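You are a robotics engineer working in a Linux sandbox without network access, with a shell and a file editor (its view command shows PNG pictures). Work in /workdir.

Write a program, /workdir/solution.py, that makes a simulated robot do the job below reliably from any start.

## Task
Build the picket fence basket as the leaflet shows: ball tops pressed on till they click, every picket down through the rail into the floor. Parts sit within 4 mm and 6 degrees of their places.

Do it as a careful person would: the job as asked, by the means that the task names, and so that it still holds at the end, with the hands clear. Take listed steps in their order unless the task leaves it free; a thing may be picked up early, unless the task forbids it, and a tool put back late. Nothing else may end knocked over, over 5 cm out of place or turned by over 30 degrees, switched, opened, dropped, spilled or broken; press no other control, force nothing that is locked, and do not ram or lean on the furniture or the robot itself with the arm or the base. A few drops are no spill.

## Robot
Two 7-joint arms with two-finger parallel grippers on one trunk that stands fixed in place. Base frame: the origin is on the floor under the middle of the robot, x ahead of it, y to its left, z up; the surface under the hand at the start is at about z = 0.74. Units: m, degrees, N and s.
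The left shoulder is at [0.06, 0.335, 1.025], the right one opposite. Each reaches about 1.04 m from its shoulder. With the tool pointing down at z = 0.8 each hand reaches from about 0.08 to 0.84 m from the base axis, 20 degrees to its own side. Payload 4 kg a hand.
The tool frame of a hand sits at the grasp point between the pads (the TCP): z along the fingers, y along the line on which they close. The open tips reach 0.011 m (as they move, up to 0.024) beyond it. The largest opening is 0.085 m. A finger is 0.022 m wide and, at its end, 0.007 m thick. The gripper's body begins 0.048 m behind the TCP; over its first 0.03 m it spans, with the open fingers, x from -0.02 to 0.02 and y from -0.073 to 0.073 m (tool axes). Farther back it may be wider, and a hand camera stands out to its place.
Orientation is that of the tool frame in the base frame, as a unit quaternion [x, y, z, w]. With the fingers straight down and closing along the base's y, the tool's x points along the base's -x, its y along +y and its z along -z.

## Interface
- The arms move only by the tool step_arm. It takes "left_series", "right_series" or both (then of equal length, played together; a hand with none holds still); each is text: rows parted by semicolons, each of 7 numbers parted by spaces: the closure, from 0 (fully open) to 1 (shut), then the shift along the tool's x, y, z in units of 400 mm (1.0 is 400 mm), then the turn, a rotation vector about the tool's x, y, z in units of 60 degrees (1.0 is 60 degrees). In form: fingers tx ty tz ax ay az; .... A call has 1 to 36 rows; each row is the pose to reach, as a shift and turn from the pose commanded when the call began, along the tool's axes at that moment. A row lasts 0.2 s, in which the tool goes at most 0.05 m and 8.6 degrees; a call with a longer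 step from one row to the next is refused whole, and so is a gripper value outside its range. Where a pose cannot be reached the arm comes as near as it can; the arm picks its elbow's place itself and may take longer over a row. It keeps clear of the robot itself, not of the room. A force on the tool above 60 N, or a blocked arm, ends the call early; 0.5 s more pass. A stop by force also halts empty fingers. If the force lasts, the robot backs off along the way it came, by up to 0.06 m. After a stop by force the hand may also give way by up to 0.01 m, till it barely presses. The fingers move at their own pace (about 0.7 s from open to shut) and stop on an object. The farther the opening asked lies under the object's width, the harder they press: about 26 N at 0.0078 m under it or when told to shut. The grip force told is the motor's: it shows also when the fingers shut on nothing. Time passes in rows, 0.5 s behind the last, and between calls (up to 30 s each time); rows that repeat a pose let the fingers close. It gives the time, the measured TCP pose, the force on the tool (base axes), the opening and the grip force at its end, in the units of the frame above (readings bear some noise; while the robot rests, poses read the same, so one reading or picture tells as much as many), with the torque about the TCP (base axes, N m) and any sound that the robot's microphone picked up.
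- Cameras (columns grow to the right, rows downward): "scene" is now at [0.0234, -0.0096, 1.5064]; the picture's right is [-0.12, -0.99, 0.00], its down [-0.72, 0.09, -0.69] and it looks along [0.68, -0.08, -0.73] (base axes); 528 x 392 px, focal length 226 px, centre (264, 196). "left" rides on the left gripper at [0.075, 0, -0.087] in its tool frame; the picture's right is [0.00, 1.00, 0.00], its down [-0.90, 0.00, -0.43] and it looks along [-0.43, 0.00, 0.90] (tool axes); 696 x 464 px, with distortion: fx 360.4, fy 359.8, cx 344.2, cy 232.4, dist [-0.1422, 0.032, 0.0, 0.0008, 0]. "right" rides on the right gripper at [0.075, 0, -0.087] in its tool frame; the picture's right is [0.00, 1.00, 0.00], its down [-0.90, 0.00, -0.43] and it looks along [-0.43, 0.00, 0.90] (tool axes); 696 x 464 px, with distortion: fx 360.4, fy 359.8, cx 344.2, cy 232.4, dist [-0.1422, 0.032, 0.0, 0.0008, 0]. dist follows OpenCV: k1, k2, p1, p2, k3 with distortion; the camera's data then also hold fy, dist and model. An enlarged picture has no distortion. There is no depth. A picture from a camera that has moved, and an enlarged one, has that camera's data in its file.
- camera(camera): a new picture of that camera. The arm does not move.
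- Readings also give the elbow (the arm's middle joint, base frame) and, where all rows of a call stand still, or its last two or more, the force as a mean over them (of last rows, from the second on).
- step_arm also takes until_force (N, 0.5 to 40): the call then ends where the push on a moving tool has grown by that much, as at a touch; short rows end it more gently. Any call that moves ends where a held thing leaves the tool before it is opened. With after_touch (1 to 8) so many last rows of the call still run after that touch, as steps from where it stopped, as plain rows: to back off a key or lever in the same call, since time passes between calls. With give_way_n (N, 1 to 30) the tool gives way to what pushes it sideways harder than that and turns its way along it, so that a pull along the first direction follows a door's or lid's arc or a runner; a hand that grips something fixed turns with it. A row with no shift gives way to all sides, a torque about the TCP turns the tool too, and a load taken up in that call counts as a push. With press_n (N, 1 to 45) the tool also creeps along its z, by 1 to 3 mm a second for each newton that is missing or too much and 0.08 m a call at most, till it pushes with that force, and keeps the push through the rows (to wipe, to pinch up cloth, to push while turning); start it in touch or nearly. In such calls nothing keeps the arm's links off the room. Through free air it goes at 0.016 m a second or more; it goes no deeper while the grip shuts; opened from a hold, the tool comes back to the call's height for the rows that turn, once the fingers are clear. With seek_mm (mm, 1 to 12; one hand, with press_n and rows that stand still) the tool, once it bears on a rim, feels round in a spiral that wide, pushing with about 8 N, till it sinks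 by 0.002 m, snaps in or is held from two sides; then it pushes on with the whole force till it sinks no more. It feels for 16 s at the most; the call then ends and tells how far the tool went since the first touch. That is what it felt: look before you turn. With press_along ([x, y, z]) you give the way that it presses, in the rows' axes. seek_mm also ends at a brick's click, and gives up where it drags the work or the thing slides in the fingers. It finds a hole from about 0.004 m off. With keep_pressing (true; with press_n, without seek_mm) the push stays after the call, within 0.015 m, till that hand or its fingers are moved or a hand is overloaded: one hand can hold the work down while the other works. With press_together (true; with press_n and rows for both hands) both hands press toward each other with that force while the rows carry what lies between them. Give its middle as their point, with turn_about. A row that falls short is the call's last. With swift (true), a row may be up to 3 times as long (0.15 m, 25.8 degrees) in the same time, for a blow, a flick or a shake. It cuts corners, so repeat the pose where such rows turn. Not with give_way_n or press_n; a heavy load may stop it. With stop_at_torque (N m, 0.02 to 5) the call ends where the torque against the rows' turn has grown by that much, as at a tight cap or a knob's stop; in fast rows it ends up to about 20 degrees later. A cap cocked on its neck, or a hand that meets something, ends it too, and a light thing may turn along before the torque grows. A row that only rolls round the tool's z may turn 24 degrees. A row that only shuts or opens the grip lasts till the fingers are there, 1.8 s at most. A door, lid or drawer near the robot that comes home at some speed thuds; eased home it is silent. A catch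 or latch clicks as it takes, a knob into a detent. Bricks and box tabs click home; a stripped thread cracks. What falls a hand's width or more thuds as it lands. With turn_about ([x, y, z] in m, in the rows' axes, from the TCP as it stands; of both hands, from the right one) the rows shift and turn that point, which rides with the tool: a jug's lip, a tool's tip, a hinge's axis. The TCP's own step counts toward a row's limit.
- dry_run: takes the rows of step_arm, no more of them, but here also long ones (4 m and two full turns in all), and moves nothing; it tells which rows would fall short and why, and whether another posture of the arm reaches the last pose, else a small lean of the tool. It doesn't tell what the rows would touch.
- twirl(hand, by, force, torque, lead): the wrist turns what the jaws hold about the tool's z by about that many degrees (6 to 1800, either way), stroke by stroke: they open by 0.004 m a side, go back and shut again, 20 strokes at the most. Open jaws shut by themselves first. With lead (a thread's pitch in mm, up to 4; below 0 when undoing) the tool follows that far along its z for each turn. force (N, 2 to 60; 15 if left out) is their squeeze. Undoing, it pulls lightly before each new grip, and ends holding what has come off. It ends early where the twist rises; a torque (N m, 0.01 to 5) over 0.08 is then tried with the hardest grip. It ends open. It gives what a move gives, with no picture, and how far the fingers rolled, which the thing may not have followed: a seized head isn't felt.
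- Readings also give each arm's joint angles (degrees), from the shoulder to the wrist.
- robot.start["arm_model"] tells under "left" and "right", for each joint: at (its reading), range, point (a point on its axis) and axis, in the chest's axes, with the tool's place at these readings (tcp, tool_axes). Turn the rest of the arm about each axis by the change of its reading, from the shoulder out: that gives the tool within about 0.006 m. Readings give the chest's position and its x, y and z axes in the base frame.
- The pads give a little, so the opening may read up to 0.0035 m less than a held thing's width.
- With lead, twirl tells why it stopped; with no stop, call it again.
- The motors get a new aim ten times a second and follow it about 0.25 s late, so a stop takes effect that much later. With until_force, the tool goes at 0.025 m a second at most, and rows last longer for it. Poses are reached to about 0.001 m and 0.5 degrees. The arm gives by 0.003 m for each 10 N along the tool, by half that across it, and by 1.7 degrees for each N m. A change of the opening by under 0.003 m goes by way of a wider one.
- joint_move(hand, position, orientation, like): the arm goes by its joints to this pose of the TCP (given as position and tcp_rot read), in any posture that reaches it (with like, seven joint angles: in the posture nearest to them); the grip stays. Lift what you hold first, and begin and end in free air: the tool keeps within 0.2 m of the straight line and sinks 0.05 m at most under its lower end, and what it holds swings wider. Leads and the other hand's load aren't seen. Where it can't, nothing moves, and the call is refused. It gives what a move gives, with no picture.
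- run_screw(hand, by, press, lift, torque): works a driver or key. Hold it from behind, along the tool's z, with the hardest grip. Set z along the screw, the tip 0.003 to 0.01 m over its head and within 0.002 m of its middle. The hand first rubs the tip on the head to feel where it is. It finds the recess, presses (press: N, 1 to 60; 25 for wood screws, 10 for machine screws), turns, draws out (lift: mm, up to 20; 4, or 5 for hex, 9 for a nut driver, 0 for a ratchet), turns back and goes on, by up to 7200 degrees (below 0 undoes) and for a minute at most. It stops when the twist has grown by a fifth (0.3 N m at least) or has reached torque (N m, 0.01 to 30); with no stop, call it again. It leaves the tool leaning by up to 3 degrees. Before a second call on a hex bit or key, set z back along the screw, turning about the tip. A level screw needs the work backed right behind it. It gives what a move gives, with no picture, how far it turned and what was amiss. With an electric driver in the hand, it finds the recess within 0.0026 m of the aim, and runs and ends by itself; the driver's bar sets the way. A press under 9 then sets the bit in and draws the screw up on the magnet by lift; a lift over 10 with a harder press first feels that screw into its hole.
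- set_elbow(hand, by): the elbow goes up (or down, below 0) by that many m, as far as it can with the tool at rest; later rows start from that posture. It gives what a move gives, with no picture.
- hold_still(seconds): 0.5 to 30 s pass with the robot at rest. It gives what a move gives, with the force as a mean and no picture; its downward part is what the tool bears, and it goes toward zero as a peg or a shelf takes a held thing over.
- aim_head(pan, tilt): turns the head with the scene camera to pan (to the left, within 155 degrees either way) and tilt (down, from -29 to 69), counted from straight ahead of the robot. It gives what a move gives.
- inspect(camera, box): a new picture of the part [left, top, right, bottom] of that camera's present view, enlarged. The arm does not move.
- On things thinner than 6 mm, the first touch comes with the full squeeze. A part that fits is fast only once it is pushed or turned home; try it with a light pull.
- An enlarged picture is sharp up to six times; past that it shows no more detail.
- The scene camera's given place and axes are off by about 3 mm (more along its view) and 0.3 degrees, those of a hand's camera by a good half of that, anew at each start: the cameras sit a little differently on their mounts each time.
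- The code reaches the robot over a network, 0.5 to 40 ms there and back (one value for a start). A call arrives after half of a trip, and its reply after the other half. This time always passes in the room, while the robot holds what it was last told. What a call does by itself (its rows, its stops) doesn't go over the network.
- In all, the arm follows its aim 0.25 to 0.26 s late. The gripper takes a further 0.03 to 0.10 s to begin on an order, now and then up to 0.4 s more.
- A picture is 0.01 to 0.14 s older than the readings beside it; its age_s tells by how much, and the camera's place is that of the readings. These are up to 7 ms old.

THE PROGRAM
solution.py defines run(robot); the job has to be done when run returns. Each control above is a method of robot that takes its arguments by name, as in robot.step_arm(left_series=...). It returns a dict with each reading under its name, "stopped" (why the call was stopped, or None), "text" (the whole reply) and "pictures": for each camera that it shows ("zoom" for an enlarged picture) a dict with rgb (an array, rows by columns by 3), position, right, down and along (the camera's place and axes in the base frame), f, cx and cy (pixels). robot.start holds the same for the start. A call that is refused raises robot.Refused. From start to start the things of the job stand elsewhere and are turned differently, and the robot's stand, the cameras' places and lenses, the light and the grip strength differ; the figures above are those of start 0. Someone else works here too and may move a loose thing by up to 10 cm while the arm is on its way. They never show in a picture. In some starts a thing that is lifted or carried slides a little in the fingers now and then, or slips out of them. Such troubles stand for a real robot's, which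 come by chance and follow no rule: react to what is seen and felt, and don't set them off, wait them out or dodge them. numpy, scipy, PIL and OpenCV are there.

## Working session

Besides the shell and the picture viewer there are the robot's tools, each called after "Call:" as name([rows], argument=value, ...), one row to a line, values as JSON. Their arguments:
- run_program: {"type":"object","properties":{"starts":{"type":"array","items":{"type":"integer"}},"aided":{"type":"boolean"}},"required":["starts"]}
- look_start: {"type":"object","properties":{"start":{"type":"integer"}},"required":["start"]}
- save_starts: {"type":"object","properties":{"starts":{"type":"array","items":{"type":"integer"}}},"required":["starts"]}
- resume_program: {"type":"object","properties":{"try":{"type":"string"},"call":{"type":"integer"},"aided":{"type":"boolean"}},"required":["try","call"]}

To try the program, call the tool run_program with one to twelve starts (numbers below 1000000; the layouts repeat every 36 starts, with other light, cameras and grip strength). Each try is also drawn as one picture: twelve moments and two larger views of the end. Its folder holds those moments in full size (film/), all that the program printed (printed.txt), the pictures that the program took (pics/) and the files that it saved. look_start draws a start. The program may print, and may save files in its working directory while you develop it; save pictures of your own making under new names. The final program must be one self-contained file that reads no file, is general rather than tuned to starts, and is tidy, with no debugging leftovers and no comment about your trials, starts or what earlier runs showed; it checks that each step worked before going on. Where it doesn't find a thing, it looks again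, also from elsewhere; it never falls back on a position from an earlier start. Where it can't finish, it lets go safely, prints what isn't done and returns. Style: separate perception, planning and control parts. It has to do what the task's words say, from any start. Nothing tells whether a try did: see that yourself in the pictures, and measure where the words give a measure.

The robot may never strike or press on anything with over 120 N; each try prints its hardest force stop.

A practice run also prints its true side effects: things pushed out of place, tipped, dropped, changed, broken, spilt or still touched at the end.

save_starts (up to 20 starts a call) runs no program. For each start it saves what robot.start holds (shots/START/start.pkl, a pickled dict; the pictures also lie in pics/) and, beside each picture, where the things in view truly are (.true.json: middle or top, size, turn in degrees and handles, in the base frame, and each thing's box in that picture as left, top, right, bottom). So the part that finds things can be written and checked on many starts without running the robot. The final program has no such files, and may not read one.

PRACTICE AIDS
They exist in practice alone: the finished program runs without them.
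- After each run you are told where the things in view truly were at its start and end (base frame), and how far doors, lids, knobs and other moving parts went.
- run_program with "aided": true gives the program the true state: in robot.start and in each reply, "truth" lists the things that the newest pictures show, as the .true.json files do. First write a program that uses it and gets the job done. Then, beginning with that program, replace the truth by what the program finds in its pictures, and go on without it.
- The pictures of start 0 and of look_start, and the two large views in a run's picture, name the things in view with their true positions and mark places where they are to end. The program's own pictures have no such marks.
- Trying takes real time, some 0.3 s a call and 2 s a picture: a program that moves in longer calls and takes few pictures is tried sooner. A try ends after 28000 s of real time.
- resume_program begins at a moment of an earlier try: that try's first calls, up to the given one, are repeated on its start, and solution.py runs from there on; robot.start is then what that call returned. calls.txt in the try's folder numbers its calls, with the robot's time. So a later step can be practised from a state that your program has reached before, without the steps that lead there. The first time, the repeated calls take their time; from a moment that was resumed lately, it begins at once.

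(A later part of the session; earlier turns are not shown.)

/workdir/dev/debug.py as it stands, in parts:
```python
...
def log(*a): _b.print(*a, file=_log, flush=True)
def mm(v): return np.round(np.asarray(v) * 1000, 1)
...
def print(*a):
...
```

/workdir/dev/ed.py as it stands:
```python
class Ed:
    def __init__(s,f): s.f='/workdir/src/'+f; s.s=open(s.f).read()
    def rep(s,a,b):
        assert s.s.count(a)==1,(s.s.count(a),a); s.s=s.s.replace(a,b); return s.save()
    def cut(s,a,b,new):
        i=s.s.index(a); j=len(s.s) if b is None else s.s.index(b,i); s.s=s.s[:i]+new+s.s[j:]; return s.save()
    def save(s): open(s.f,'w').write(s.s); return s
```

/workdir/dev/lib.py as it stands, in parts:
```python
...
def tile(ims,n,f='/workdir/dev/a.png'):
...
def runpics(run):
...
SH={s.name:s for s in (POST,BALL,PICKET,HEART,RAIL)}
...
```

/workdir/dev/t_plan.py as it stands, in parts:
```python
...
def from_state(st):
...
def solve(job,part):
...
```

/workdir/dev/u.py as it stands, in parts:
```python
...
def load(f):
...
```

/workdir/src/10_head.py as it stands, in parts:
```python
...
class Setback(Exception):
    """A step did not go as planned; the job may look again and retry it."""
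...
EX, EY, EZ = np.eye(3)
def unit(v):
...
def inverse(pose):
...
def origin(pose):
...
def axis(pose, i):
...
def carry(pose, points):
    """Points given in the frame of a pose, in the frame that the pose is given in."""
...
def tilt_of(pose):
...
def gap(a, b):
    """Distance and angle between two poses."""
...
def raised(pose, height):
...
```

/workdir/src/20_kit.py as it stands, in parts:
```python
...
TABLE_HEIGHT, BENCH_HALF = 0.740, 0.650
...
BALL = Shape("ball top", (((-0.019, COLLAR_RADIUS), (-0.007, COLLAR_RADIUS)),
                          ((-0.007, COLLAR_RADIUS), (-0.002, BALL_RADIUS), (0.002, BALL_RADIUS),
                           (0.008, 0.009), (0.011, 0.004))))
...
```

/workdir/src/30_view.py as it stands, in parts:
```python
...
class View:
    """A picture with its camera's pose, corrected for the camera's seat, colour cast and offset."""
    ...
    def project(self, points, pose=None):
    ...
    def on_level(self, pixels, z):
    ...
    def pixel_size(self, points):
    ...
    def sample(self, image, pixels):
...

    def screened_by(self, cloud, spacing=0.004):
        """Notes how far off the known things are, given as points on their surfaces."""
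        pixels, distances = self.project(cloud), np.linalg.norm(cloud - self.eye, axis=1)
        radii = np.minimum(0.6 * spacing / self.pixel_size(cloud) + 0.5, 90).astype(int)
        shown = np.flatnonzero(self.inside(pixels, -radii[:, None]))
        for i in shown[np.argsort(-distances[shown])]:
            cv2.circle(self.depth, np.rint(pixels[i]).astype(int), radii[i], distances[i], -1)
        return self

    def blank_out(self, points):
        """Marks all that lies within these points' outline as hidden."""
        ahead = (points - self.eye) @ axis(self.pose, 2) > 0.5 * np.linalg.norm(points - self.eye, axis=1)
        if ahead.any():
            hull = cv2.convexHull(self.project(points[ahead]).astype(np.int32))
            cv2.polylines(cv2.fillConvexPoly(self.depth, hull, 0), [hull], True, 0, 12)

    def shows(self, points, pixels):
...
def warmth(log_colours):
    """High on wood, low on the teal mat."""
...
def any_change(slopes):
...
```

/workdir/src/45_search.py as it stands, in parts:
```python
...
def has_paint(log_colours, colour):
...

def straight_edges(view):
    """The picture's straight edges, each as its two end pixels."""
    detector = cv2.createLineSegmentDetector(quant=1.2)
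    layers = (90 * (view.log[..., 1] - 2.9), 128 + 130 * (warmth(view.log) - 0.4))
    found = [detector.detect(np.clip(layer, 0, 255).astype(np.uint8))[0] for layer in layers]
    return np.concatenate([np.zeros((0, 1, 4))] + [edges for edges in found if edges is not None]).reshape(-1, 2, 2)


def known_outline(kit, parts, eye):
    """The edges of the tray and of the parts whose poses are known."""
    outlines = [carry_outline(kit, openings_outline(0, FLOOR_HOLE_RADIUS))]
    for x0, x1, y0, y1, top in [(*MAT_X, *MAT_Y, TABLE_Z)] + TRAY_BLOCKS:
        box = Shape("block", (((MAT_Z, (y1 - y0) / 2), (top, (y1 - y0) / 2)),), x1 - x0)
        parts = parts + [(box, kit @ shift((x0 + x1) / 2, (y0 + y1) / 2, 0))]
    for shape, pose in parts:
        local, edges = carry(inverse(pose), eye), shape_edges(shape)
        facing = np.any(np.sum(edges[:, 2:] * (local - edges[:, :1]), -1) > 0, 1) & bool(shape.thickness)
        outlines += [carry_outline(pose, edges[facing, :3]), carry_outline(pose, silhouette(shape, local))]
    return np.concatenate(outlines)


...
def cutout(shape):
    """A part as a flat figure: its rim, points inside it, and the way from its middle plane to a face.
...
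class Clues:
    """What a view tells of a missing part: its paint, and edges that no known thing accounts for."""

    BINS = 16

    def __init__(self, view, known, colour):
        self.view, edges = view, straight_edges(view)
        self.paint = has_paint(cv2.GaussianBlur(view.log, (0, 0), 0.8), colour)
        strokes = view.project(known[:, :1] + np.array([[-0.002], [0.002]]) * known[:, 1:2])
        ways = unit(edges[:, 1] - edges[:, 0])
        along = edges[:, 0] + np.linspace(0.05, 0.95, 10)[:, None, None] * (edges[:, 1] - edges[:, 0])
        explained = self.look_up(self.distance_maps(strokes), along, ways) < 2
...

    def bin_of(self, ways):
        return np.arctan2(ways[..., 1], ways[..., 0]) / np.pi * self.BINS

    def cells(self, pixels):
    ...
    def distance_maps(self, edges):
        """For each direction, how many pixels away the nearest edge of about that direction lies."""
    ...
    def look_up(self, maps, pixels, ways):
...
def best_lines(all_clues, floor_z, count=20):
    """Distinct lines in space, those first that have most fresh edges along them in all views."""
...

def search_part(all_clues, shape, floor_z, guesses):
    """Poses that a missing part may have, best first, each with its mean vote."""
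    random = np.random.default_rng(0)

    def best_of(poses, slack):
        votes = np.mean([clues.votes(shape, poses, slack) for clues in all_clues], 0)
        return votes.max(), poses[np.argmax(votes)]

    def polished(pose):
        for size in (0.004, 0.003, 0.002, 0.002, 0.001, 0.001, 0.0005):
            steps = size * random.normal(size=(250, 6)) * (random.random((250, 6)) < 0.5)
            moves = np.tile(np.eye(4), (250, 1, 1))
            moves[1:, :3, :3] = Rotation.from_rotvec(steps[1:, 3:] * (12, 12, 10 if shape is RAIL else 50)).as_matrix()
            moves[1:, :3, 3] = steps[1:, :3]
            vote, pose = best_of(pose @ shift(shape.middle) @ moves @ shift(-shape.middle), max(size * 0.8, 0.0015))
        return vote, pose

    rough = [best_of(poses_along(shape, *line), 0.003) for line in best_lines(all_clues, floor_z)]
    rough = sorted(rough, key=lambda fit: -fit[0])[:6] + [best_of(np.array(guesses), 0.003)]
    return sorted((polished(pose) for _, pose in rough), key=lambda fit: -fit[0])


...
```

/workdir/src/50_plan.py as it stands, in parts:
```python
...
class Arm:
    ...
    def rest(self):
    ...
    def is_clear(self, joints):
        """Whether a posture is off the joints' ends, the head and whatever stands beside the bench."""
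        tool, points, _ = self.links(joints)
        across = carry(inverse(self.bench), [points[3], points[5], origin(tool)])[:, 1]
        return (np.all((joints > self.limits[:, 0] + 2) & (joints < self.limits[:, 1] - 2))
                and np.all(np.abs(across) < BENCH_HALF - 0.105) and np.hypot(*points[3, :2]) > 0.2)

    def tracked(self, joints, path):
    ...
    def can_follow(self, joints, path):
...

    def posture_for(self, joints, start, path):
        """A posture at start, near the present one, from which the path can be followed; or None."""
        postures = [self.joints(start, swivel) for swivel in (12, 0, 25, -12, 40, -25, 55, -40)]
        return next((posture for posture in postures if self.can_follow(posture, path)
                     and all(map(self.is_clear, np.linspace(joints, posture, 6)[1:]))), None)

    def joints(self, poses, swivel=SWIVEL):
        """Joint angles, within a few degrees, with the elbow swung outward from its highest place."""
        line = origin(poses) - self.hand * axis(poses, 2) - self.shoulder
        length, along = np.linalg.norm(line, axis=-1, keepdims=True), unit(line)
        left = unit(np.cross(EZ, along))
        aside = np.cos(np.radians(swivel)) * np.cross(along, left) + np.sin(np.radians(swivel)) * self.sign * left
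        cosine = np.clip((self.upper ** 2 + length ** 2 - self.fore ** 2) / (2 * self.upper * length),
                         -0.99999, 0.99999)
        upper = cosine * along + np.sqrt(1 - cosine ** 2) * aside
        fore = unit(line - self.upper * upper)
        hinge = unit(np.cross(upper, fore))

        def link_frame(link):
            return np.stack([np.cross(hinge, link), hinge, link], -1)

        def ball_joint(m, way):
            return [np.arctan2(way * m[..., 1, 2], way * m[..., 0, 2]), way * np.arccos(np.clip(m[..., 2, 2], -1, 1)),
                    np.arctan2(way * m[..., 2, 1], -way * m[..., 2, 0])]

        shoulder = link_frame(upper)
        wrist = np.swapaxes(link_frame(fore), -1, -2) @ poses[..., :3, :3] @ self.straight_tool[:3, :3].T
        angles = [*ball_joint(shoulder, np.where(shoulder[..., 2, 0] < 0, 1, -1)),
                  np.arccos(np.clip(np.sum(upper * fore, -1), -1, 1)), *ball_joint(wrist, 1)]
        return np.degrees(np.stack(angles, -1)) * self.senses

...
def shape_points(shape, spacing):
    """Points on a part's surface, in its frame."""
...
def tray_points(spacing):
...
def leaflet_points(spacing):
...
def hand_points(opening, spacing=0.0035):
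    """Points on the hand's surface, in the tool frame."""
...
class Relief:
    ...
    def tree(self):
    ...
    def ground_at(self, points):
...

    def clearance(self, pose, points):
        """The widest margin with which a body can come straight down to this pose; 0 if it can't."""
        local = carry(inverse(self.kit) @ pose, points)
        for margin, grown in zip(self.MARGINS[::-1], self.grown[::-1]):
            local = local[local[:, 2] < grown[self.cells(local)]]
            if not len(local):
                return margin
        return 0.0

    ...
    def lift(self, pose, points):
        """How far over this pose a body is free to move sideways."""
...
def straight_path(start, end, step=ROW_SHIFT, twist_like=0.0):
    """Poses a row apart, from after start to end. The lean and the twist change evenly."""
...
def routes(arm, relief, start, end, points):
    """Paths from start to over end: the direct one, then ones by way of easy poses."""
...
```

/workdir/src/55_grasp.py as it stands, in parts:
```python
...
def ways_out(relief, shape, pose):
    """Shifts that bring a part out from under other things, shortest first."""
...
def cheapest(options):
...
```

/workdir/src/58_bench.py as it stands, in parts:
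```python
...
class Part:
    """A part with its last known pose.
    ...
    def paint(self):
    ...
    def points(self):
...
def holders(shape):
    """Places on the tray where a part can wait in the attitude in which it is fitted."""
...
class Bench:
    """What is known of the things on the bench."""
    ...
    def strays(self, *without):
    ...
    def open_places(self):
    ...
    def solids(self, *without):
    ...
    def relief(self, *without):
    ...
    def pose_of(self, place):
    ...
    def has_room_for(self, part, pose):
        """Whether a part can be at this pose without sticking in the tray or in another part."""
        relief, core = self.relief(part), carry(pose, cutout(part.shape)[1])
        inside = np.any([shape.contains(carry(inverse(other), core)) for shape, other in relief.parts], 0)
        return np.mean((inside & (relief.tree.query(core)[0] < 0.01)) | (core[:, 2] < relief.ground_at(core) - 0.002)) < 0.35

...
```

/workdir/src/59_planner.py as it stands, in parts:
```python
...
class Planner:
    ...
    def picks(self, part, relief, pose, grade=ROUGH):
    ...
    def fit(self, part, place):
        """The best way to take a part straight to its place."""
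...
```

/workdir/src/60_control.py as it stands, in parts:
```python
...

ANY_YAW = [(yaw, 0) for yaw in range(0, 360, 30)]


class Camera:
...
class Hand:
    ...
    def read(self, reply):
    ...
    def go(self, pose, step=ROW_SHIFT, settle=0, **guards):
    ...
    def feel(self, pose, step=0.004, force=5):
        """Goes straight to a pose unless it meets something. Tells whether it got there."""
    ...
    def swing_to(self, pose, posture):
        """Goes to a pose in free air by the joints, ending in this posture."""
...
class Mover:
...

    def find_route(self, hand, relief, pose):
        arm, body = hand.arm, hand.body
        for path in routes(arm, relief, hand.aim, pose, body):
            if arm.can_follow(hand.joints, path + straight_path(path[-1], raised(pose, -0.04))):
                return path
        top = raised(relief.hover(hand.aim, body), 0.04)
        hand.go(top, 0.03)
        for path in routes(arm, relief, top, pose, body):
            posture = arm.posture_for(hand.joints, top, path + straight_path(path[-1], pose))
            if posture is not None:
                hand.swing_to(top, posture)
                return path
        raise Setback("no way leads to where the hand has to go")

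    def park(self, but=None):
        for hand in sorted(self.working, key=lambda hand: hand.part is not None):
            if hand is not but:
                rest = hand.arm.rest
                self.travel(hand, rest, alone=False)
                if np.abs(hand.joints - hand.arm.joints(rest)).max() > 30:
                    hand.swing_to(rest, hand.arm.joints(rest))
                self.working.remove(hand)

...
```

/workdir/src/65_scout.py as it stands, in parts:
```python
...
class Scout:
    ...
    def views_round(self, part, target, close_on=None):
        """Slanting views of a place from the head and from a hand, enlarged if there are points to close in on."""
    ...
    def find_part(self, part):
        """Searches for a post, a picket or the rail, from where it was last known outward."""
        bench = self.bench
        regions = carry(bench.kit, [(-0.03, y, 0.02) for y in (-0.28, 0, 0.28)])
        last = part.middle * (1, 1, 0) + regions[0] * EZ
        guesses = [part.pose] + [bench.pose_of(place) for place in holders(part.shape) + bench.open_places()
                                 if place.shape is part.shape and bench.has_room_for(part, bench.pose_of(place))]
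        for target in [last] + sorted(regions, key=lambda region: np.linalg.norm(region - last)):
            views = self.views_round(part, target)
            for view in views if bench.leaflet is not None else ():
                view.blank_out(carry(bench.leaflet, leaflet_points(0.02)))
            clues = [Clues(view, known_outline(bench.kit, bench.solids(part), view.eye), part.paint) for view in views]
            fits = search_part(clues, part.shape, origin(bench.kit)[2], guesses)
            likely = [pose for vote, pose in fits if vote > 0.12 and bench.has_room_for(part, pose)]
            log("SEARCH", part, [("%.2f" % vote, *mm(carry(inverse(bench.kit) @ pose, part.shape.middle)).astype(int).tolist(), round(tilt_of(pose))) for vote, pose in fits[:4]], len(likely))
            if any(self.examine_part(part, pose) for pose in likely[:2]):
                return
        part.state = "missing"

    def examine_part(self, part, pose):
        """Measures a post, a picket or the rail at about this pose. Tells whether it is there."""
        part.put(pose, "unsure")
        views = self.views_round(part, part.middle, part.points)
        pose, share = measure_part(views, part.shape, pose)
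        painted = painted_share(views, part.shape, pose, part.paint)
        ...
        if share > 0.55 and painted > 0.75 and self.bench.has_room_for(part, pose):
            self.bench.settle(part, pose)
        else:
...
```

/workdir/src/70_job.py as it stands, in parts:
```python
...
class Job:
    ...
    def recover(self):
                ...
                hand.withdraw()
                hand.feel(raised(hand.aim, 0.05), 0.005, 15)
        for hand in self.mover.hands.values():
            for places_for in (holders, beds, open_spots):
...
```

```bash
cd /workdir/dev; cat > t_f0.py <<'EOF'
exec(open('/workdir/dev/lib.py').read())
def rounds(pat,kind='wide'):
    "name, screened views, state, truth"
    for f in sorted(glob.glob(f'/workdir/runs/{pat}_{kind}.pkl')):
        run=f.rsplit('/',1)[0]; R=runpics(run); sh,t=pickle.load(open(f,'rb')); views=[]
        for n,c,st in sh:
            v=View(load(R[n]),*st['cams'][c])
            v.screened_by(np.concatenate([carry(p,shape_points(SH[s],0.004)) for s,p,*_ in st['parts']]+[carry(st['kit'],tray_points(0.004))]+[carry(h[0],hand_points(round(h[1],3))) for h in st['hands'].values()]))
            views.append(v)
        yield f[14:],views,sh[0][2],t
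def bench_of(st):
    b=Bench(); b.kit,b.leaflet=st['kit'],st['leaflet']
    for n,p,c,step in st['parts']:
        part=Part(SH[n],p,c); b.parts.append(part)
        if step is not None: part.place=min([q for q in (b.places if step else holders(part.shape)) if q.shape is part.shape],key=lambda q:gap(b.pose_of(q),p)[0])
    part=Part(SH[st['shape']],st['part'],st['colour'],'lost'); b.parts.append(part)
    return b,part
def bgr(v): return np.clip(v.rgb[:,:,::-1],0,255).astype('u1').copy()
if __name__=='__main__':
    ims=[]
    for pat in sys.argv[1:]:
      for name,views,st,t in rounds(pat):
        print(name,t); b,part=bench_of(st)
        for v in views:
            c=Clues(v,known_outline(b.kit,b.solids(part),v.eye),part.paint)
            im=bgr(v); cv2.polylines(im,list(c.edges.astype('i4')),False,(0,0,255),2); u=v.project(np.array(t['centre'])); cv2.circle(im,u.astype(int),5,(0,255,0),1); ims.append(cv2.resize(im,(420,280),interpolation=cv2.INTER_AREA))
    tile(ims,4)
EOF
ls ../runs/016_start*/*wide.pkl | sed 's/.*runs.//' | tr '\n' ' '; python t_f0.py "$(ls ../runs/016_start17/*wide.pkl | head -1 | sed 's/.*runs.//;s/_wide.pkl//')" "$(ls ../runs/016_start19/*wide.pkl | head -1 | sed 's/.*runs.//;s/_wide.pkl//')" "$(ls ../runs/016_start22/*wide.pkl | head -1 | sed 's/.*runs.//;s/_wide.pkl//')" | cut -c1-100
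```

```text
016_start17/097_wide.pkl 016_start17/123_wide.pkl 016_start17/149_wide.pkl 016_start17/173_wide.pkl 016_start17/229_wide.pkl 016_start18/073_wide.pkl 016_start19/061_wide.pkl 016_start21/092_wide.pkl 016_start21/137_wide.pkl 016_start21/162_wide.pkl 016_start22/100_wide.pkl 016_start22/124_wide.pkl 016_start22/150_wide.pkl 016_start22/176_wide.pkl 016_start22/211_wide.pkl 016_start22/242_wide.pkl 016_start22/317_wide.pkl 016_start22/342_wide.pkl 016_start22/367_wide.pkl 016_start17/097_wide.pkl {'name': 'fence post', 'centre': [0.376, 0.076, 0.761], 'size': [0.018, 0.0
016_start19/061_wide.pkl {'name': 'fence post', 'centre': [0.266, -0.031, 0.761], 'size': [0.018, 0.
016_start22/100_wide.pkl {'name': 'fence post', 'centre': [0.252, 0.289, 0.763], 'size': [0.018, 0.0
```

View /workdir/dev/a.png

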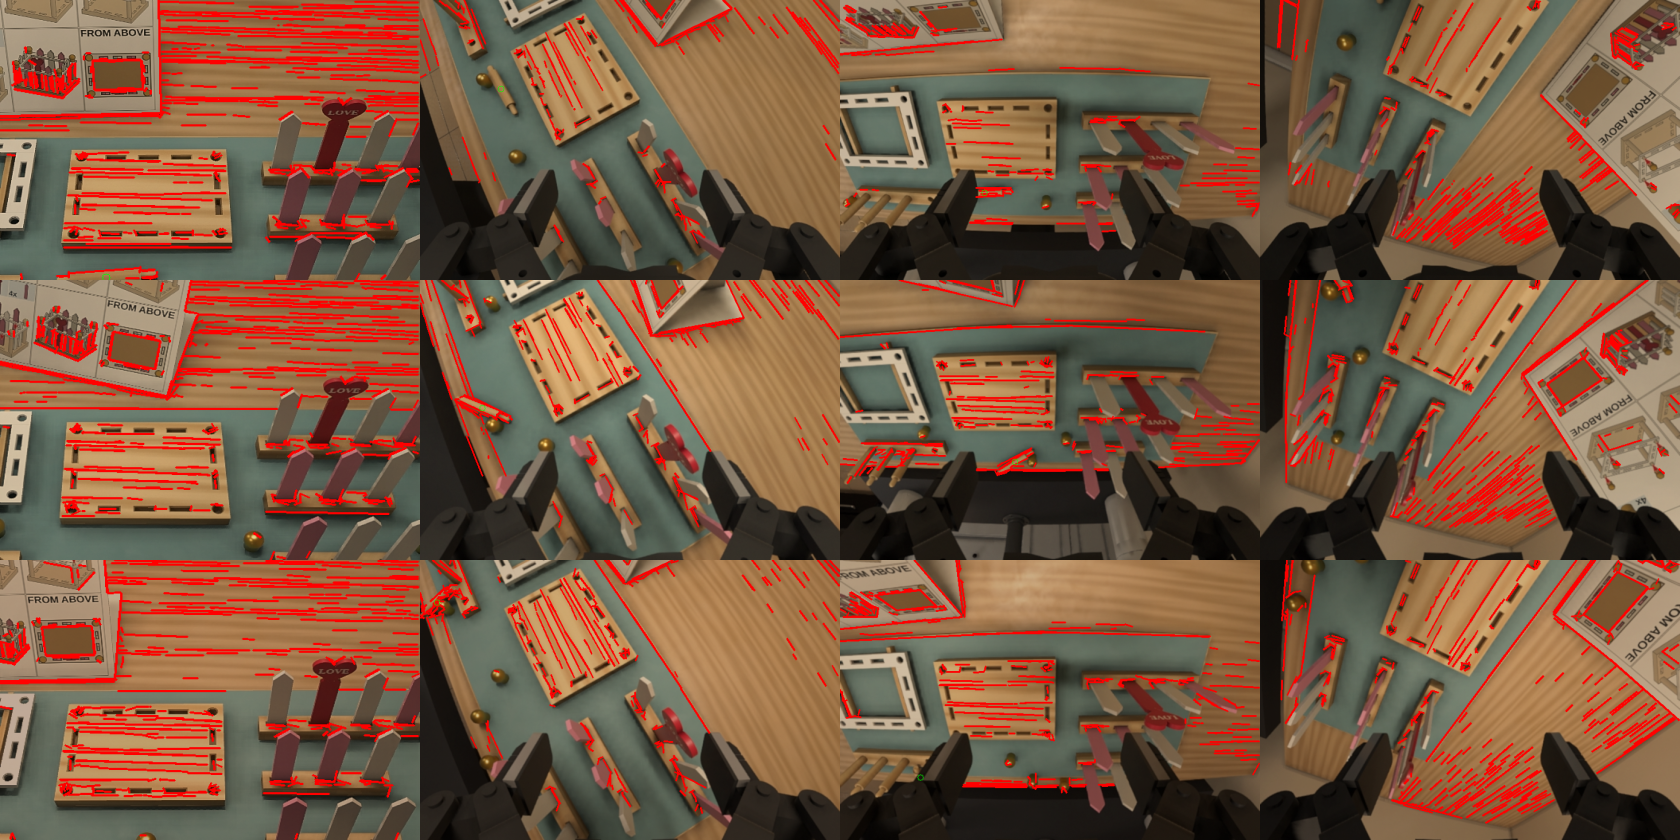

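```bash
cd /workdir/dev; cat > t_x.py <<'EOF'
from t_f0 import *
G=[];P=[];T=[]
for name,views,st,t in rounds('016_*/*'):
    b,part=bench_of(st); c0=np.array(t['centre']); row=[]
    for v in views:
        e=straight_edges(v); w=unit(e[:,1]-e[:,0]); n=w[:,::-1]*(1,-1)
        al=e[:,0]+np.linspace(.1,.9,9)[:,None,None]*(e[:,1]-e[:,0])
        d=v.sample(v.log,al+2*n)-v.sample(v.log,al-2*n); con=any_change(d.mean(0)); L=np.linalg.norm(e[:,1]-e[:,0],axis=1)
        loc=carry(inverse(b.kit),v.on_level(e,origin(b.kit)[2])); on=np.all(np.abs(loc[...,:2])<(0.052,0.075),(1,2))&(L>10)
        G+=list(con[on])
        u=v.project(c0)
        if v.shows(c0[None],u[None])[0]:
            near=(np.min(np.linalg.norm(al-u,axis=-1),0)<0.012/v.pixel_size(c0))&(L>0.03/v.pixel_size(c0))
            col=v.sample(cv2.GaussianBlur(v.log,(0,0),1.5),u[None])[0]
            row.append('%s t(%.2f %.2f)'%(np.round(np.sort(con[near])[::-1][:3],2),*-np.diff(col)))
        else: row.append('-')
    print(name[9:15],*row)
print(np.percentile(G,[50,90,99]))
EOF
python t_x.py
```

```text
17/097 [1.24 1.24] t(0.26 0.46) - [1.2  1.18 1.03] t(0.24 0.43) -
17/123 [1.29 1.25 1.24] t(0.25 0.45) - - -
17/149 - - - -
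17/173 [1.31 1.26 1.25] t(0.25 0.46) - [1.3  1.3  0.88] t(0.24 0.45) -
17/229 [1.29 1.24 1.24] t(0.25 0.45) [1.27 1.2  0.68] t(0.29 0.47) - [1.25 1.21 0.64] t(0.26 0.47)
18/073 [1.26 0.97 0.67] t(0.29 0.48) [1.16 0.88 0.53] t(0.26 0.45) [1.38 1.28 0.69] t(0.28 0.47) [1.29 0.48 0.44] t(0.23 0.43)
19/061 - [1.02 0.71 0.49] t(0.23 0.42) [1.09 0.51 0.39] t(0.22 0.42) -
21/092 [0.77 0.61 0.55] t(0.23 0.43) [1.5  1.2  0.71] t(0.23 0.42) [1.26 1.11 0.83] t(0.24 0.45) [1.16 1.08 0.84] t(0.24 0.44)
21/137 [1.36 1.23 1.08] t(0.26 0.46) - [1.29 1.14 0.98] t(0.24 0.44) -
21/162 [1.32 1.19 1.14] t(0.26 0.46) [1.17 1.08 1.04] t(0.26 0.48) [1.15 1.12 0.68] t(0.23 0.42) [1.17 1.1  0.96] t(0.22 0.41)
22/100 - - - -
22/124 [1.17 0.9  0.64] t(0.27 0.42) [0.77 0.77 0.57] t(0.30 0.49) - -
22/150 - - - -
22/176 [1.16 0.89 0.67] t(0.27 0.42) [1.21 0.51 0.4 ] t(0.26 0.44) - [0.96 0.75 0.4 ] t(0.27 0.44)
22/211 [1.21 1.18 1.16] t(0.30 0.47) [1.   0.74 0.18] t(0.27 0.45) [1.11 0.78] t(0.28 0.47) -
22/242 [1.2  1.19 1.04] t(0.29 0.45) [1.14 1.12 1.  ] t(0.27 0.44) [1.1  1.07 1.01] t(0.32 0.50) [1.07 1.04 0.68] t(0.28 0.46)
22/317 - [0.71] t(0.30 0.52) - -
22/342 [1.17 0.88 0.61] t(0.28 0.43) [0.76 0.61 0.53] t(0.32 0.52) - -
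22/367 [1.16 0.86 0.66] t(0.27 0.43) [0.4] t(0.26 0.45) [0.41] t(0.28 0.47) [1.1  0.68 0.44] t(0.27 0.44)
[0.204 0.268 0.447]
```

```bash
cd /workdir/dev; python - <<'EOF'
from ed import Ed
e=Ed('30_view.py')
e.rep('''        pixels, distances = self.project(cloud), np.linalg.norm(cloud - self.eye, axis=1)
''','''        cloud = self.ahead(cloud)
        pixels, distances = self.project(cloud), np.linalg.norm(cloud - self.eye, axis=1)
''')
e.rep('''    def screened_by(self, cloud''','''    def ahead(self, points):
        """Those of the points that lie well in front of the camera."""
        ways = points - self.eye
        return points[ways @ axis(self.pose, 2) > 0.01 + 0.5 * np.linalg.norm(ways, axis=1)]

    def screened_by(self, cloud''')
e.cut("        ahead = (points - self.eye) @","            cv2.polylines(cv2.fillConvexPoly",'''        points = self.ahead(points)
        if len(points):
            hull = cv2.convexHull(self.project(points).astype(np.int32))
''')
EOF
cat > t_x.py <<'EOF'
from t_f0 import *
ims=[]
for name,views,st,t in itertools.chain(rounds('016_start17/097'),rounds('016_start22/124'),rounds('016_start22/176')):
    for v in views:
        im=bgr(v); im[v.depth<0.2]//=2; im[v.depth<0.2,0]=200; u=v.project(np.array(t['centre'])); cv2.circle(im,u.astype(int),9,(0,255,0),2); ims.append(cv2.resize(im,(420,280),interpolation=cv2.INTER_AREA))
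tile(ims,4)
for f in sorted(glob.glob(f'/workdir/runs/015*/*_fell.pkl')):
    run=f.rsplit('/',1)[0]; R=runpics(run); sh,t=pickle.load(open(f,'rb')); c0=np.array(t['centre']); row=[]
    for i in (3,4,6,8):
        if i>=len(sh): continue
        n,c,st=sh[i]; v=View(load(R[n]),*st['cams'][c]); e=straight_edges(v); w=unit(e[:,1]-e[:,0]); n=w[:,::-1]*(1,-1)
        al=e[:,0]+np.linspace(.1,.9,9)[:,None,None]*(e[:,1]-e[:,0]); u=v.project(c0)
        d=v.sample(v.log,al+2*n)-v.sample(v.log,al-2*n); con=any_change(d.mean(0)); L=np.linalg.norm(e[:,1]-e[:,0],axis=1)
        near=(np.min(np.linalg.norm(al-u,axis=-1),0)<0.014/v.pixel_size(c0))&(L>0.02/v.pixel_size(c0)); row.append(np.round(np.sort(con[near])[::-1][:3],2))
    print(f[23:30],t['name'],mm(carry(inverse(st['kit']),c0)).round(),*row)
EOF
python t_x.py
```

```text
1/088_f fence post [ 54. -36.   8.] [1.22 1.14 1.  ] [0.34 0.29 0.28] [0.4  0.2  0.15] [0.68 0.62 0.44]
1/111_f fence post [-84. 181. -12.] [1.44 1.41 1.06] [1.16 1.11 0.56] [1.1  1.04 0.99] [1.26 1.15 0.82]
1/134_f fence post [-140.  169.   40.] [1.96 1.04 0.8 ] [1.19] [1.17 0.61 0.55] [0.75 0.69]
13/195_ fence picket [  25. -130.  -18.] [0.99 0.94 0.92] [0.94 0.89 0.83] [0.92 0.83] [0.97 0.88 0.87]
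13/403_ fence picket [-25.  73.  69.] [1.16 0.89 0.51] [] [0.25] [0.6  0.35 0.32]
13/443_ fence picket [  22. -105.   50.] [1.06 1.   0.99] [0.92 0.81 0.55] [0.77 0.49 0.43] [0.96 0.62 0.29]
13/467_ fence picket [  -5. -169.   54.] [1.53 1.3  1.06] [0.95 0.93 0.71] [0.77 0.73 0.72] [1.06 0.79 0.76]
13/502_ fence picket [  40. -335.   50.] [1.1  0.84 0.73] [1.17 1.15 1.04] [1.2  1.07 0.89] [0.85 0.74]
14/255_ fence picket [  40. -335.   50.] [1.02 0.73 0.71] [1.22 1.08 0.99] [1.26 1.23 1.05] [1.09 0.87 0.74]
14/278_ fence picket [   3. -123.  -18.] [0.94 0.93 0.88] [0.94 0.94] [0.89 0.88 0.87] [0.95 0.95 0.94]
```

View /workdir/dev/a.png

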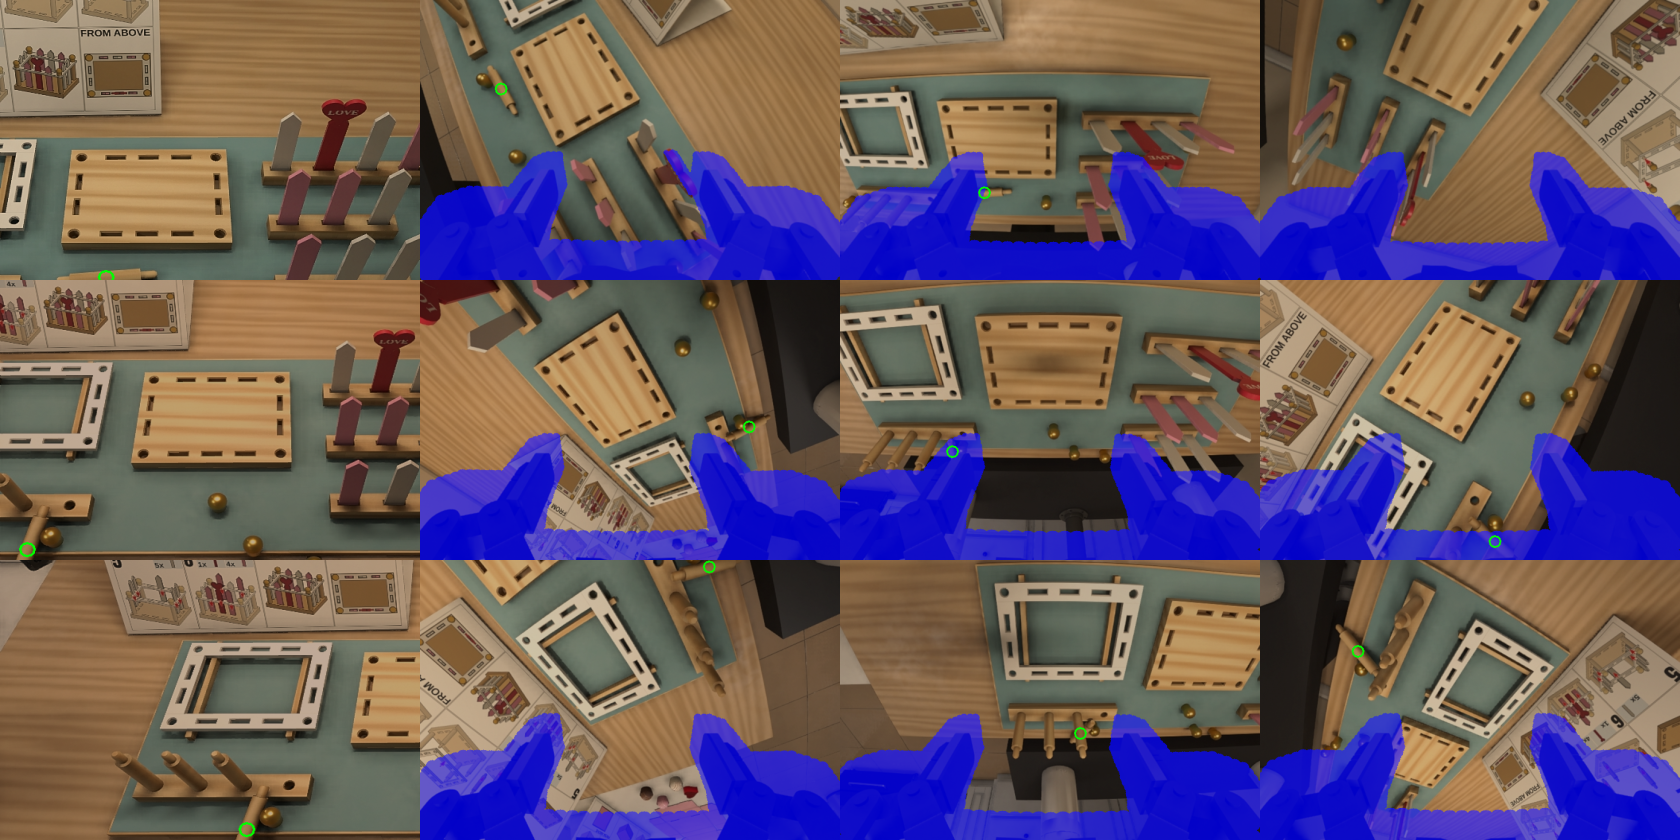

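```bash
cd /workdir/dev; python - <<'EOF'
from ed import Ed
e=Ed('45_search.py')
e.cut('def straight_edges(view):','def known_outline','''def along_edges(edges, aside=0):
    """Ten pixels along each edge, this many pixels to its side."""
    ways = edges[:, 1] - edges[:, 0]
    return edges[:, 0] + np.linspace(0.05, 0.95, 10)[:, None, None] * ways + aside * unit(ways)[:, ::-1] * (1, -1)


def straight_edges(view):
    """The picture's straight edges, each as its two end pixels."""
    detector = cv2.createLineSegmentDetector(quant=1.2)
    layers = (90 * (view.log[..., 1] - 2.9), 128 + 130 * (warmth(view.log) - 0.4))
    found = [detector.detect(np.clip(layer, 0, 255).astype(np.uint8))[0] for layer in layers]
    return np.concatenate([np.zeros((0, 1, 4))] + [edges for edges in found if edges is not None]).reshape(-1, 2, 2)


''')
e.cut('    BINS = 16','    def bin_of','''    BINS, GRAIN_CONTRAST = 16, 0.26

    def __init__(self, view, known, colour):
        self.view, edges, smooth = view, straight_edges(view), cv2.GaussianBlur(view.log, (0, 0), 0.8)
        self.paint = has_paint(smooth, colour)
        dashes = view.project(known[:, :1] + np.array([[-0.002], [0.002]]) * known[:, 1:2])
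        explained = self.look_up(self.distance_maps(dashes), along_edges(edges), edges[:, 1] - edges[:, 0]) < 2
        painted = np.any([self.paint[self.cells(along_edges(edges, aside))] for aside in (-3, 3)], 0)
        painted &= view.depth[self.cells(along_edges(edges))] > 0.15
        left, right = (view.log[self.cells(along_edges(edges, aside))].mean(0) for aside in (-2, 2))
        distinct = any_change(left - right) > self.GRAIN_CONTRAST * (colour == "wood")
        self.edges = edges[(explained.mean(0) < 0.7) & (painted.mean(0) > 0.5) & distinct]
        self.to_any, self.to_fresh = self.distance_maps(edges), self.distance_maps(self.edges)

''')
e.cut('def search_part(','    def polished','''def ends_of(shape, pose):
    return carry(pose, cutout(shape)[1][[0, -1]])


def search_part(all_clues, shape, relief, guesses):
    """Poses that a missing part may have, best first, each with its mean vote."""
    random = np.random.default_rng(0)

    def best_of(poses, slack):
        votes = np.mean([clues.votes(shape, poses, slack) for clues in all_clues], 0)
        votes -= np.maximum(relief.sunk_share(shape, poses) - 0.25, 0)
        return votes.max(), poses[np.argmax(votes)]

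''')
e.rep("best_lines(all_clues, floor_z)]","best_lines(all_clues, origin(relief.kit)[2])]")
e=Ed('50_plan.py')
e.rep('''    def clearance(self, pose, points):''','''    def sunk_share(self, shape, poses):
        """The share of a part that would stick in the tray or the table at each of these poses."""
        core = origin(poses)[..., None, :] + cutout(shape)[1] @ np.swapaxes(poses[..., :3, :3], -1, -2)
        return np.mean(core[..., 2] < self.ground_at(core) + (-0.002 if shape.thickness else 0.005), -1)

    def clearance(self, pose, points):''')
e.rep('''and np.all(np.abs(across) < BENCH_HALF - 0.105) and np.hypot(*points[3, :2]) > 0.2)''','''and np.all(np.abs(across) < BENCH_HALF - 0.105) and np.hypot(*points[3, :2]) > 0.2
                and abs(joints[0]) < 105)''')
e=Ed('58_bench.py')
e.rep('''        return np.mean((inside & (relief.tree.query(core)[0] < 0.01)) | (core[:, 2] < relief.ground_at(core) - 0.002)) < 0.35''',
'''        return np.mean(inside & (relief.tree.query(core)[0] < 0.01)) + relief.sunk_share(part.shape, pose) < 0.35''')
EOF
cat > t_f1.py <<'EOF'
from t_f0 import *
for pat in sys.argv[1:]:
  for name,views,st,t in rounds(pat):
    t0=time.time(); b,part=bench_of(st)
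    for v in views if b.leaflet is not None else (): v.blank_out(carry(b.leaflet,leaflet_points(0.02)))
    C=[Clues(v,known_outline(b.kit,b.solids(part),v.eye),part.paint) for v in views]
    F=search_part(C,part.shape,b.relief(part),[part.pose]+[b.pose_of(p) for p in holders(part.shape)+b.open_places() if p.shape is part.shape and b.has_room_for(part,b.pose_of(p))])
    c0=np.array(t['centre'])
    print(name[9:15],part,sum(v.shows(c0[None],v.project(c0[None]))[0] for v in views),'%.0fs'%(time.time()-t0),*['%.2f:%.0f'%(v,1000*np.linalg.norm(carry(p,part.shape.middle)-c0)) for v,p in F])
EOF
python t_f1.py '016*/*'
```

```text
17/097 post 3 6s 0.29:5 0.29:5 0.15:133 0.15:168 0.14:172 0.12:113 0.03:144
17/123 post 4 5s 0.56:2 0.56:2 0.56:2 0.55:2 0.55:2 0.48:2 -0.14:157
17/149 post 1 5s 0.23:372 0.12:349 0.12:365 0.10:468 0.10:633 0.07:317 0.00:129
17/173 post 2 5s 0.27:1 0.21:208 0.20:148 0.18:166 0.18:112 0.17:112 -0.08:169
17/229 post 4 4s 0.57:1 0.56:1 0.56:1 0.50:4 0.18:113 0.17:114 -0.02:289
18/073 post 4 4s 0.47:3 0.47:3 0.47:2 0.46:4 0.46:2 0.46:4 0.07:58
19/061 post 2 4s 0.24:2 0.24:3 0.17:315 0.13:314 0.13:271 0.12:232 -0.01:202
21/092 post 4 4s 0.49:1 0.49:1 0.49:1 0.49:1 0.49:2 0.49:1 0.01:344
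21/137 post 2 4s 0.32:2 0.32:3 0.32:3 0.31:4 0.19:164 0.12:435 0.01:189
21/162 post 4 4s 0.50:1 0.50:2 0.50:2 0.50:1 0.50:2 0.49:3 -0.01:192
22/100 post 0 4s 0.24:342 0.24:263 0.23:262 0.15:262 0.15:304 0.14:307 0.04:98
22/124 post 2 4s 0.27:261 0.27:260 0.26:263 0.20:285 0.19:302 0.19:84 -0.04:75
22/150 post 0 5s 0.21:525 0.20:335 0.20:332 0.19:335 0.18:334 0.14:299 0.00:87
22/176 post 3 4s 0.23:303 0.23:256 0.20:281 0.19:276 0.19:274 0.18:288 -0.06:347
22/211 post 3 4s 0.39:1 0.39:1 0.39:1 0.37:4 0.37:5 0.16:177 0.00:264
22/242 post 4 5s 0.54:1 0.54:1 0.53:1 0.53:1 0.53:1 0.49:2 0.16:168
22/317 post 1 4s 0.26:257 0.22:299 0.21:259 0.20:257 0.20:308 0.19:295 0.19:265
22/342 post 2 4s 0.23:331 0.22:301 0.19:310 0.18:307 0.16:328 0.15:275 -0.03:151
22/367 post 4 4s 0.37:1 0.37:1 0.37:1 0.36:1 0.21:254 0.18:275 -0.14:150
```

```bash
cd /workdir/dev; python - <<'EOF'
from ed import Ed
e=Ed('45_search.py')
e.rep("16, 0.26","16, 0.33")
e=Ed('65_scout.py')
e.cut("        regions = carry(bench.kit, [(-0.03","    def examine_part",'''        regions = carry(bench.kit, [(x, y, 0.02) for x in (-0.13, 0.07) for y in (-0.28, 0, 0.28)])
        last, tried = part.middle * (1, 1, 0) + regions[0] * EZ, []
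        guesses = [part.pose] + [bench.pose_of(place) for place in holders(part.shape) + bench.open_places()
                                 if place.shape is part.shape and bench.has_room_for(part, bench.pose_of(place))]

        def sightings():
            doubtful = []
            for target in [last] + sorted(regions, key=lambda region: np.linalg.norm(region - last)):
                fits = self.search_round(part, target, guesses)
                yield from [pose for vote, pose in fits if vote > 0.22][:3]
                doubtful += fits
            yield from [pose for _, pose in sorted(doubtful, key=lambda fit: -fit[0])][:12]

        for pose in sightings():
            ends = ends_of(part.shape, pose)
            if all(np.abs(ends - other).max() > 0.004 for other in tried):
                tried.append(ends)
                if self.examine_part(part, pose):
                    return
        part.state = "missing"

    def search_round(self, part, target, guesses):
        """Poses that a lost part may have round a place, best first, each with its vote."""
        bench, views = self.bench, self.views_round(part, target)
        for view in views if bench.leaflet is not None else ():
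            view.blank_out(carry(bench.leaflet, leaflet_points(0.02)))
        clues = [Clues(view, known_outline(bench.kit, bench.solids(part), view.eye), part.paint) for view in views]
        fits = search_part(clues, part.shape, bench.relief(part), guesses)
        log("SEARCH", part, [("%.2f" % vote, *mm(carry(inverse(bench.kit) @ pose, part.shape.middle)).astype(int).tolist(), round(tilt_of(pose))) for vote, pose in fits[:3]])
        return [(vote, pose) for vote, pose in fits if vote > 0.1 and bench.has_room_for(part, pose)]

''')
e=Ed('60_control.py')
e.cut("    def find_route(self","    def park(self",'''    def find_route(self, hand, relief, pose):
        """A path that the arm can follow; for that it may first take another posture, here or at its rest."""
        arm, body = hand.arm, hand.body
        for path in routes(arm, relief, hand.aim, pose, body):
            if arm.can_follow(hand.joints, path + straight_path(path[-1], raised(pose, -0.04))):
                return path
        hand.go(raised(hand.aim, max(relief.lift(hand.aim, body) + 0.04, 0)), 0.03)
        for start in (hand.aim, arm.rest):
            for path in routes(arm, relief, start, pose, body):
                for posture in arm.postures_for(start, path + straight_path(path[-1], pose)):
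                    if start is arm.rest:
                        hand.go(raised(hand.aim, max(FREE_HEIGHT - carry(hand.aim, body)[:, 2].min(), 0)), 0.03)
                    if start is arm.rest or all(map(arm.is_clear, np.linspace(hand.joints, posture, 6)[1:])):
                        hand.swing_to(start, posture)
                        return path
        raise Setback("no way leads to where the hand has to go")

''')
e.rep("ANY_YAW = [(yaw, 0) for yaw in range(0, 360, 30)]\n","ANY_YAW = [(yaw, 0) for yaw in range(0, 360, 30)]\nFREE_HEIGHT = TABLE_HEIGHT + 0.28\n")
e=Ed('50_plan.py')
e.cut("    def posture_for(self","    def joints(self",'''    def postures_for(self, start, path):
        """Postures at start from which the path can be followed."""
        postures = (self.joints(start, swivel) for swivel in (12, 0, 25, -12, 40, -25, 55, -40))
        return (posture for posture in postures if self.can_follow(posture, path))

''')
e=Ed('70_job.py')
e.rep('''                hand.feel(raised(hand.aim, 0.05), 0.005, 15)
''','''                lift = self.bench.relief(hand.part).lift(hand.aim, hand.body)
                hand.feel(raised(hand.aim, np.clip(lift, 0, 0.05)), 0.005, 15)
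''')
EOF
cat > t_st.py <<'EOF'
import sys
a=sys.argv[1:]; sys.argv=sys.argv[:1]
__name__='x'
exec(open('/workdir/dev/t_plan.py').read())
for pat in a:
  for f in sorted(glob.glob(f'/workdir/runs/{pat}_plan.pkl')):
    st,=pickle.load(open(f,'rb')); job,part=from_state(st); b=job.bench
    print(f[14:],part,mm(carry(inverse(b.kit),ends_of(part.shape,part.pose))).tolist() if part.shape is not BALL else mm(carry(inverse(b.kit),part.middle)),[(str(p),mm(carry(inverse(b.kit),p.middle)).round().tolist()) for p in b.strays(part)])
    relief=b.relief(part); picks=job.planner.picks(part,relief,part.pose); print('picks',len(picks),sorted(round(float(cheapest(v).cost),1) for v in picks.values())[:6],'ways',len(ways_out(relief,part.shape,part.pose)))
    solve(job,part)
EOF
python t_st.py '016_start21/*'
```

```text
016_start21/044_plan.pkl ball top [ 168.7 -105.3  -20.6] [('ball top', [-183.0, -201.0, -5.0]), ('ball top', [98.0, -141.0, -5.0]), ('ball top', [-115.0, 78.0, -5.0])]
picks 112 [0.8, 0.8, 1.2, 1.2, 2.8, 2.8] ways 33
    ball top 12.8 right -> [64. 88.] step 4 tilt 0; 5.7+5.7 lean 37 45 g [-3.5  0.  -3.5] way 0
016_start21/101_plan.pkl post [[53.8, 120.7, -11.0], [151.5, 85.3, -11.0]] [('ball top', [-183.0, -201.0, -5.0]), ('ball top', [98.0, -141.0, -5.0]), ('ball top', [-146.0, 1.0, -5.0]), ('ball top', [-115.0, 78.0, -5.0])]
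picks 51 [1.3, 1.4, 1.5, 1.6, 2.7, 2.7] ways 4
    post 13.7 left HANDOVER -> [64. 88.] step 2 tilt 0; 5.0+4.1 lean 0 8 g [-0.  -7.5 58. ] way 0
016_start21/171_plan.pkl post [[-115.5, 193.4, -11.0], [-37.9, 124.2, -11.0]] [('ball top', [-183.0, -201.0, -5.0]), ('ball top', [98.0, -141.0, -5.0]), ('ball top', [-146.0, 1.0, -5.0]), ('ball top', [-115.0, 78.0, -5.0])]
picks 0 [] ways 0
    NO WAY
016_start21/182_plan.pkl post [[-115.5, 193.4, -11.0], [-37.9, 124.2, -11.0]] [('ball top', [-183.0, -201.0, -5.0]), ('ball top', [98.0, -141.0, -5.0]), ('ball top', [-146.0, 1.0, -5.0]), ('ball top', [-115.0, 78.0, -5.0])]
picks 0 [] ways 0
    NO WAY
016_start21/183_plan.pkl post [[-115.5, 193.4, -11.0], [-37.9, 124.2, -11.0]] [('ball top', [-183.0, -201.0, -5.0]), ('ball top', [98.0, -141.0, -5.0]), ('ball top', [-146.0, 1.0, -5.0]), ('ball top', [-115.0, 78.0, -5.0])]
picks 0 [] ways 0
    NO WAY
```

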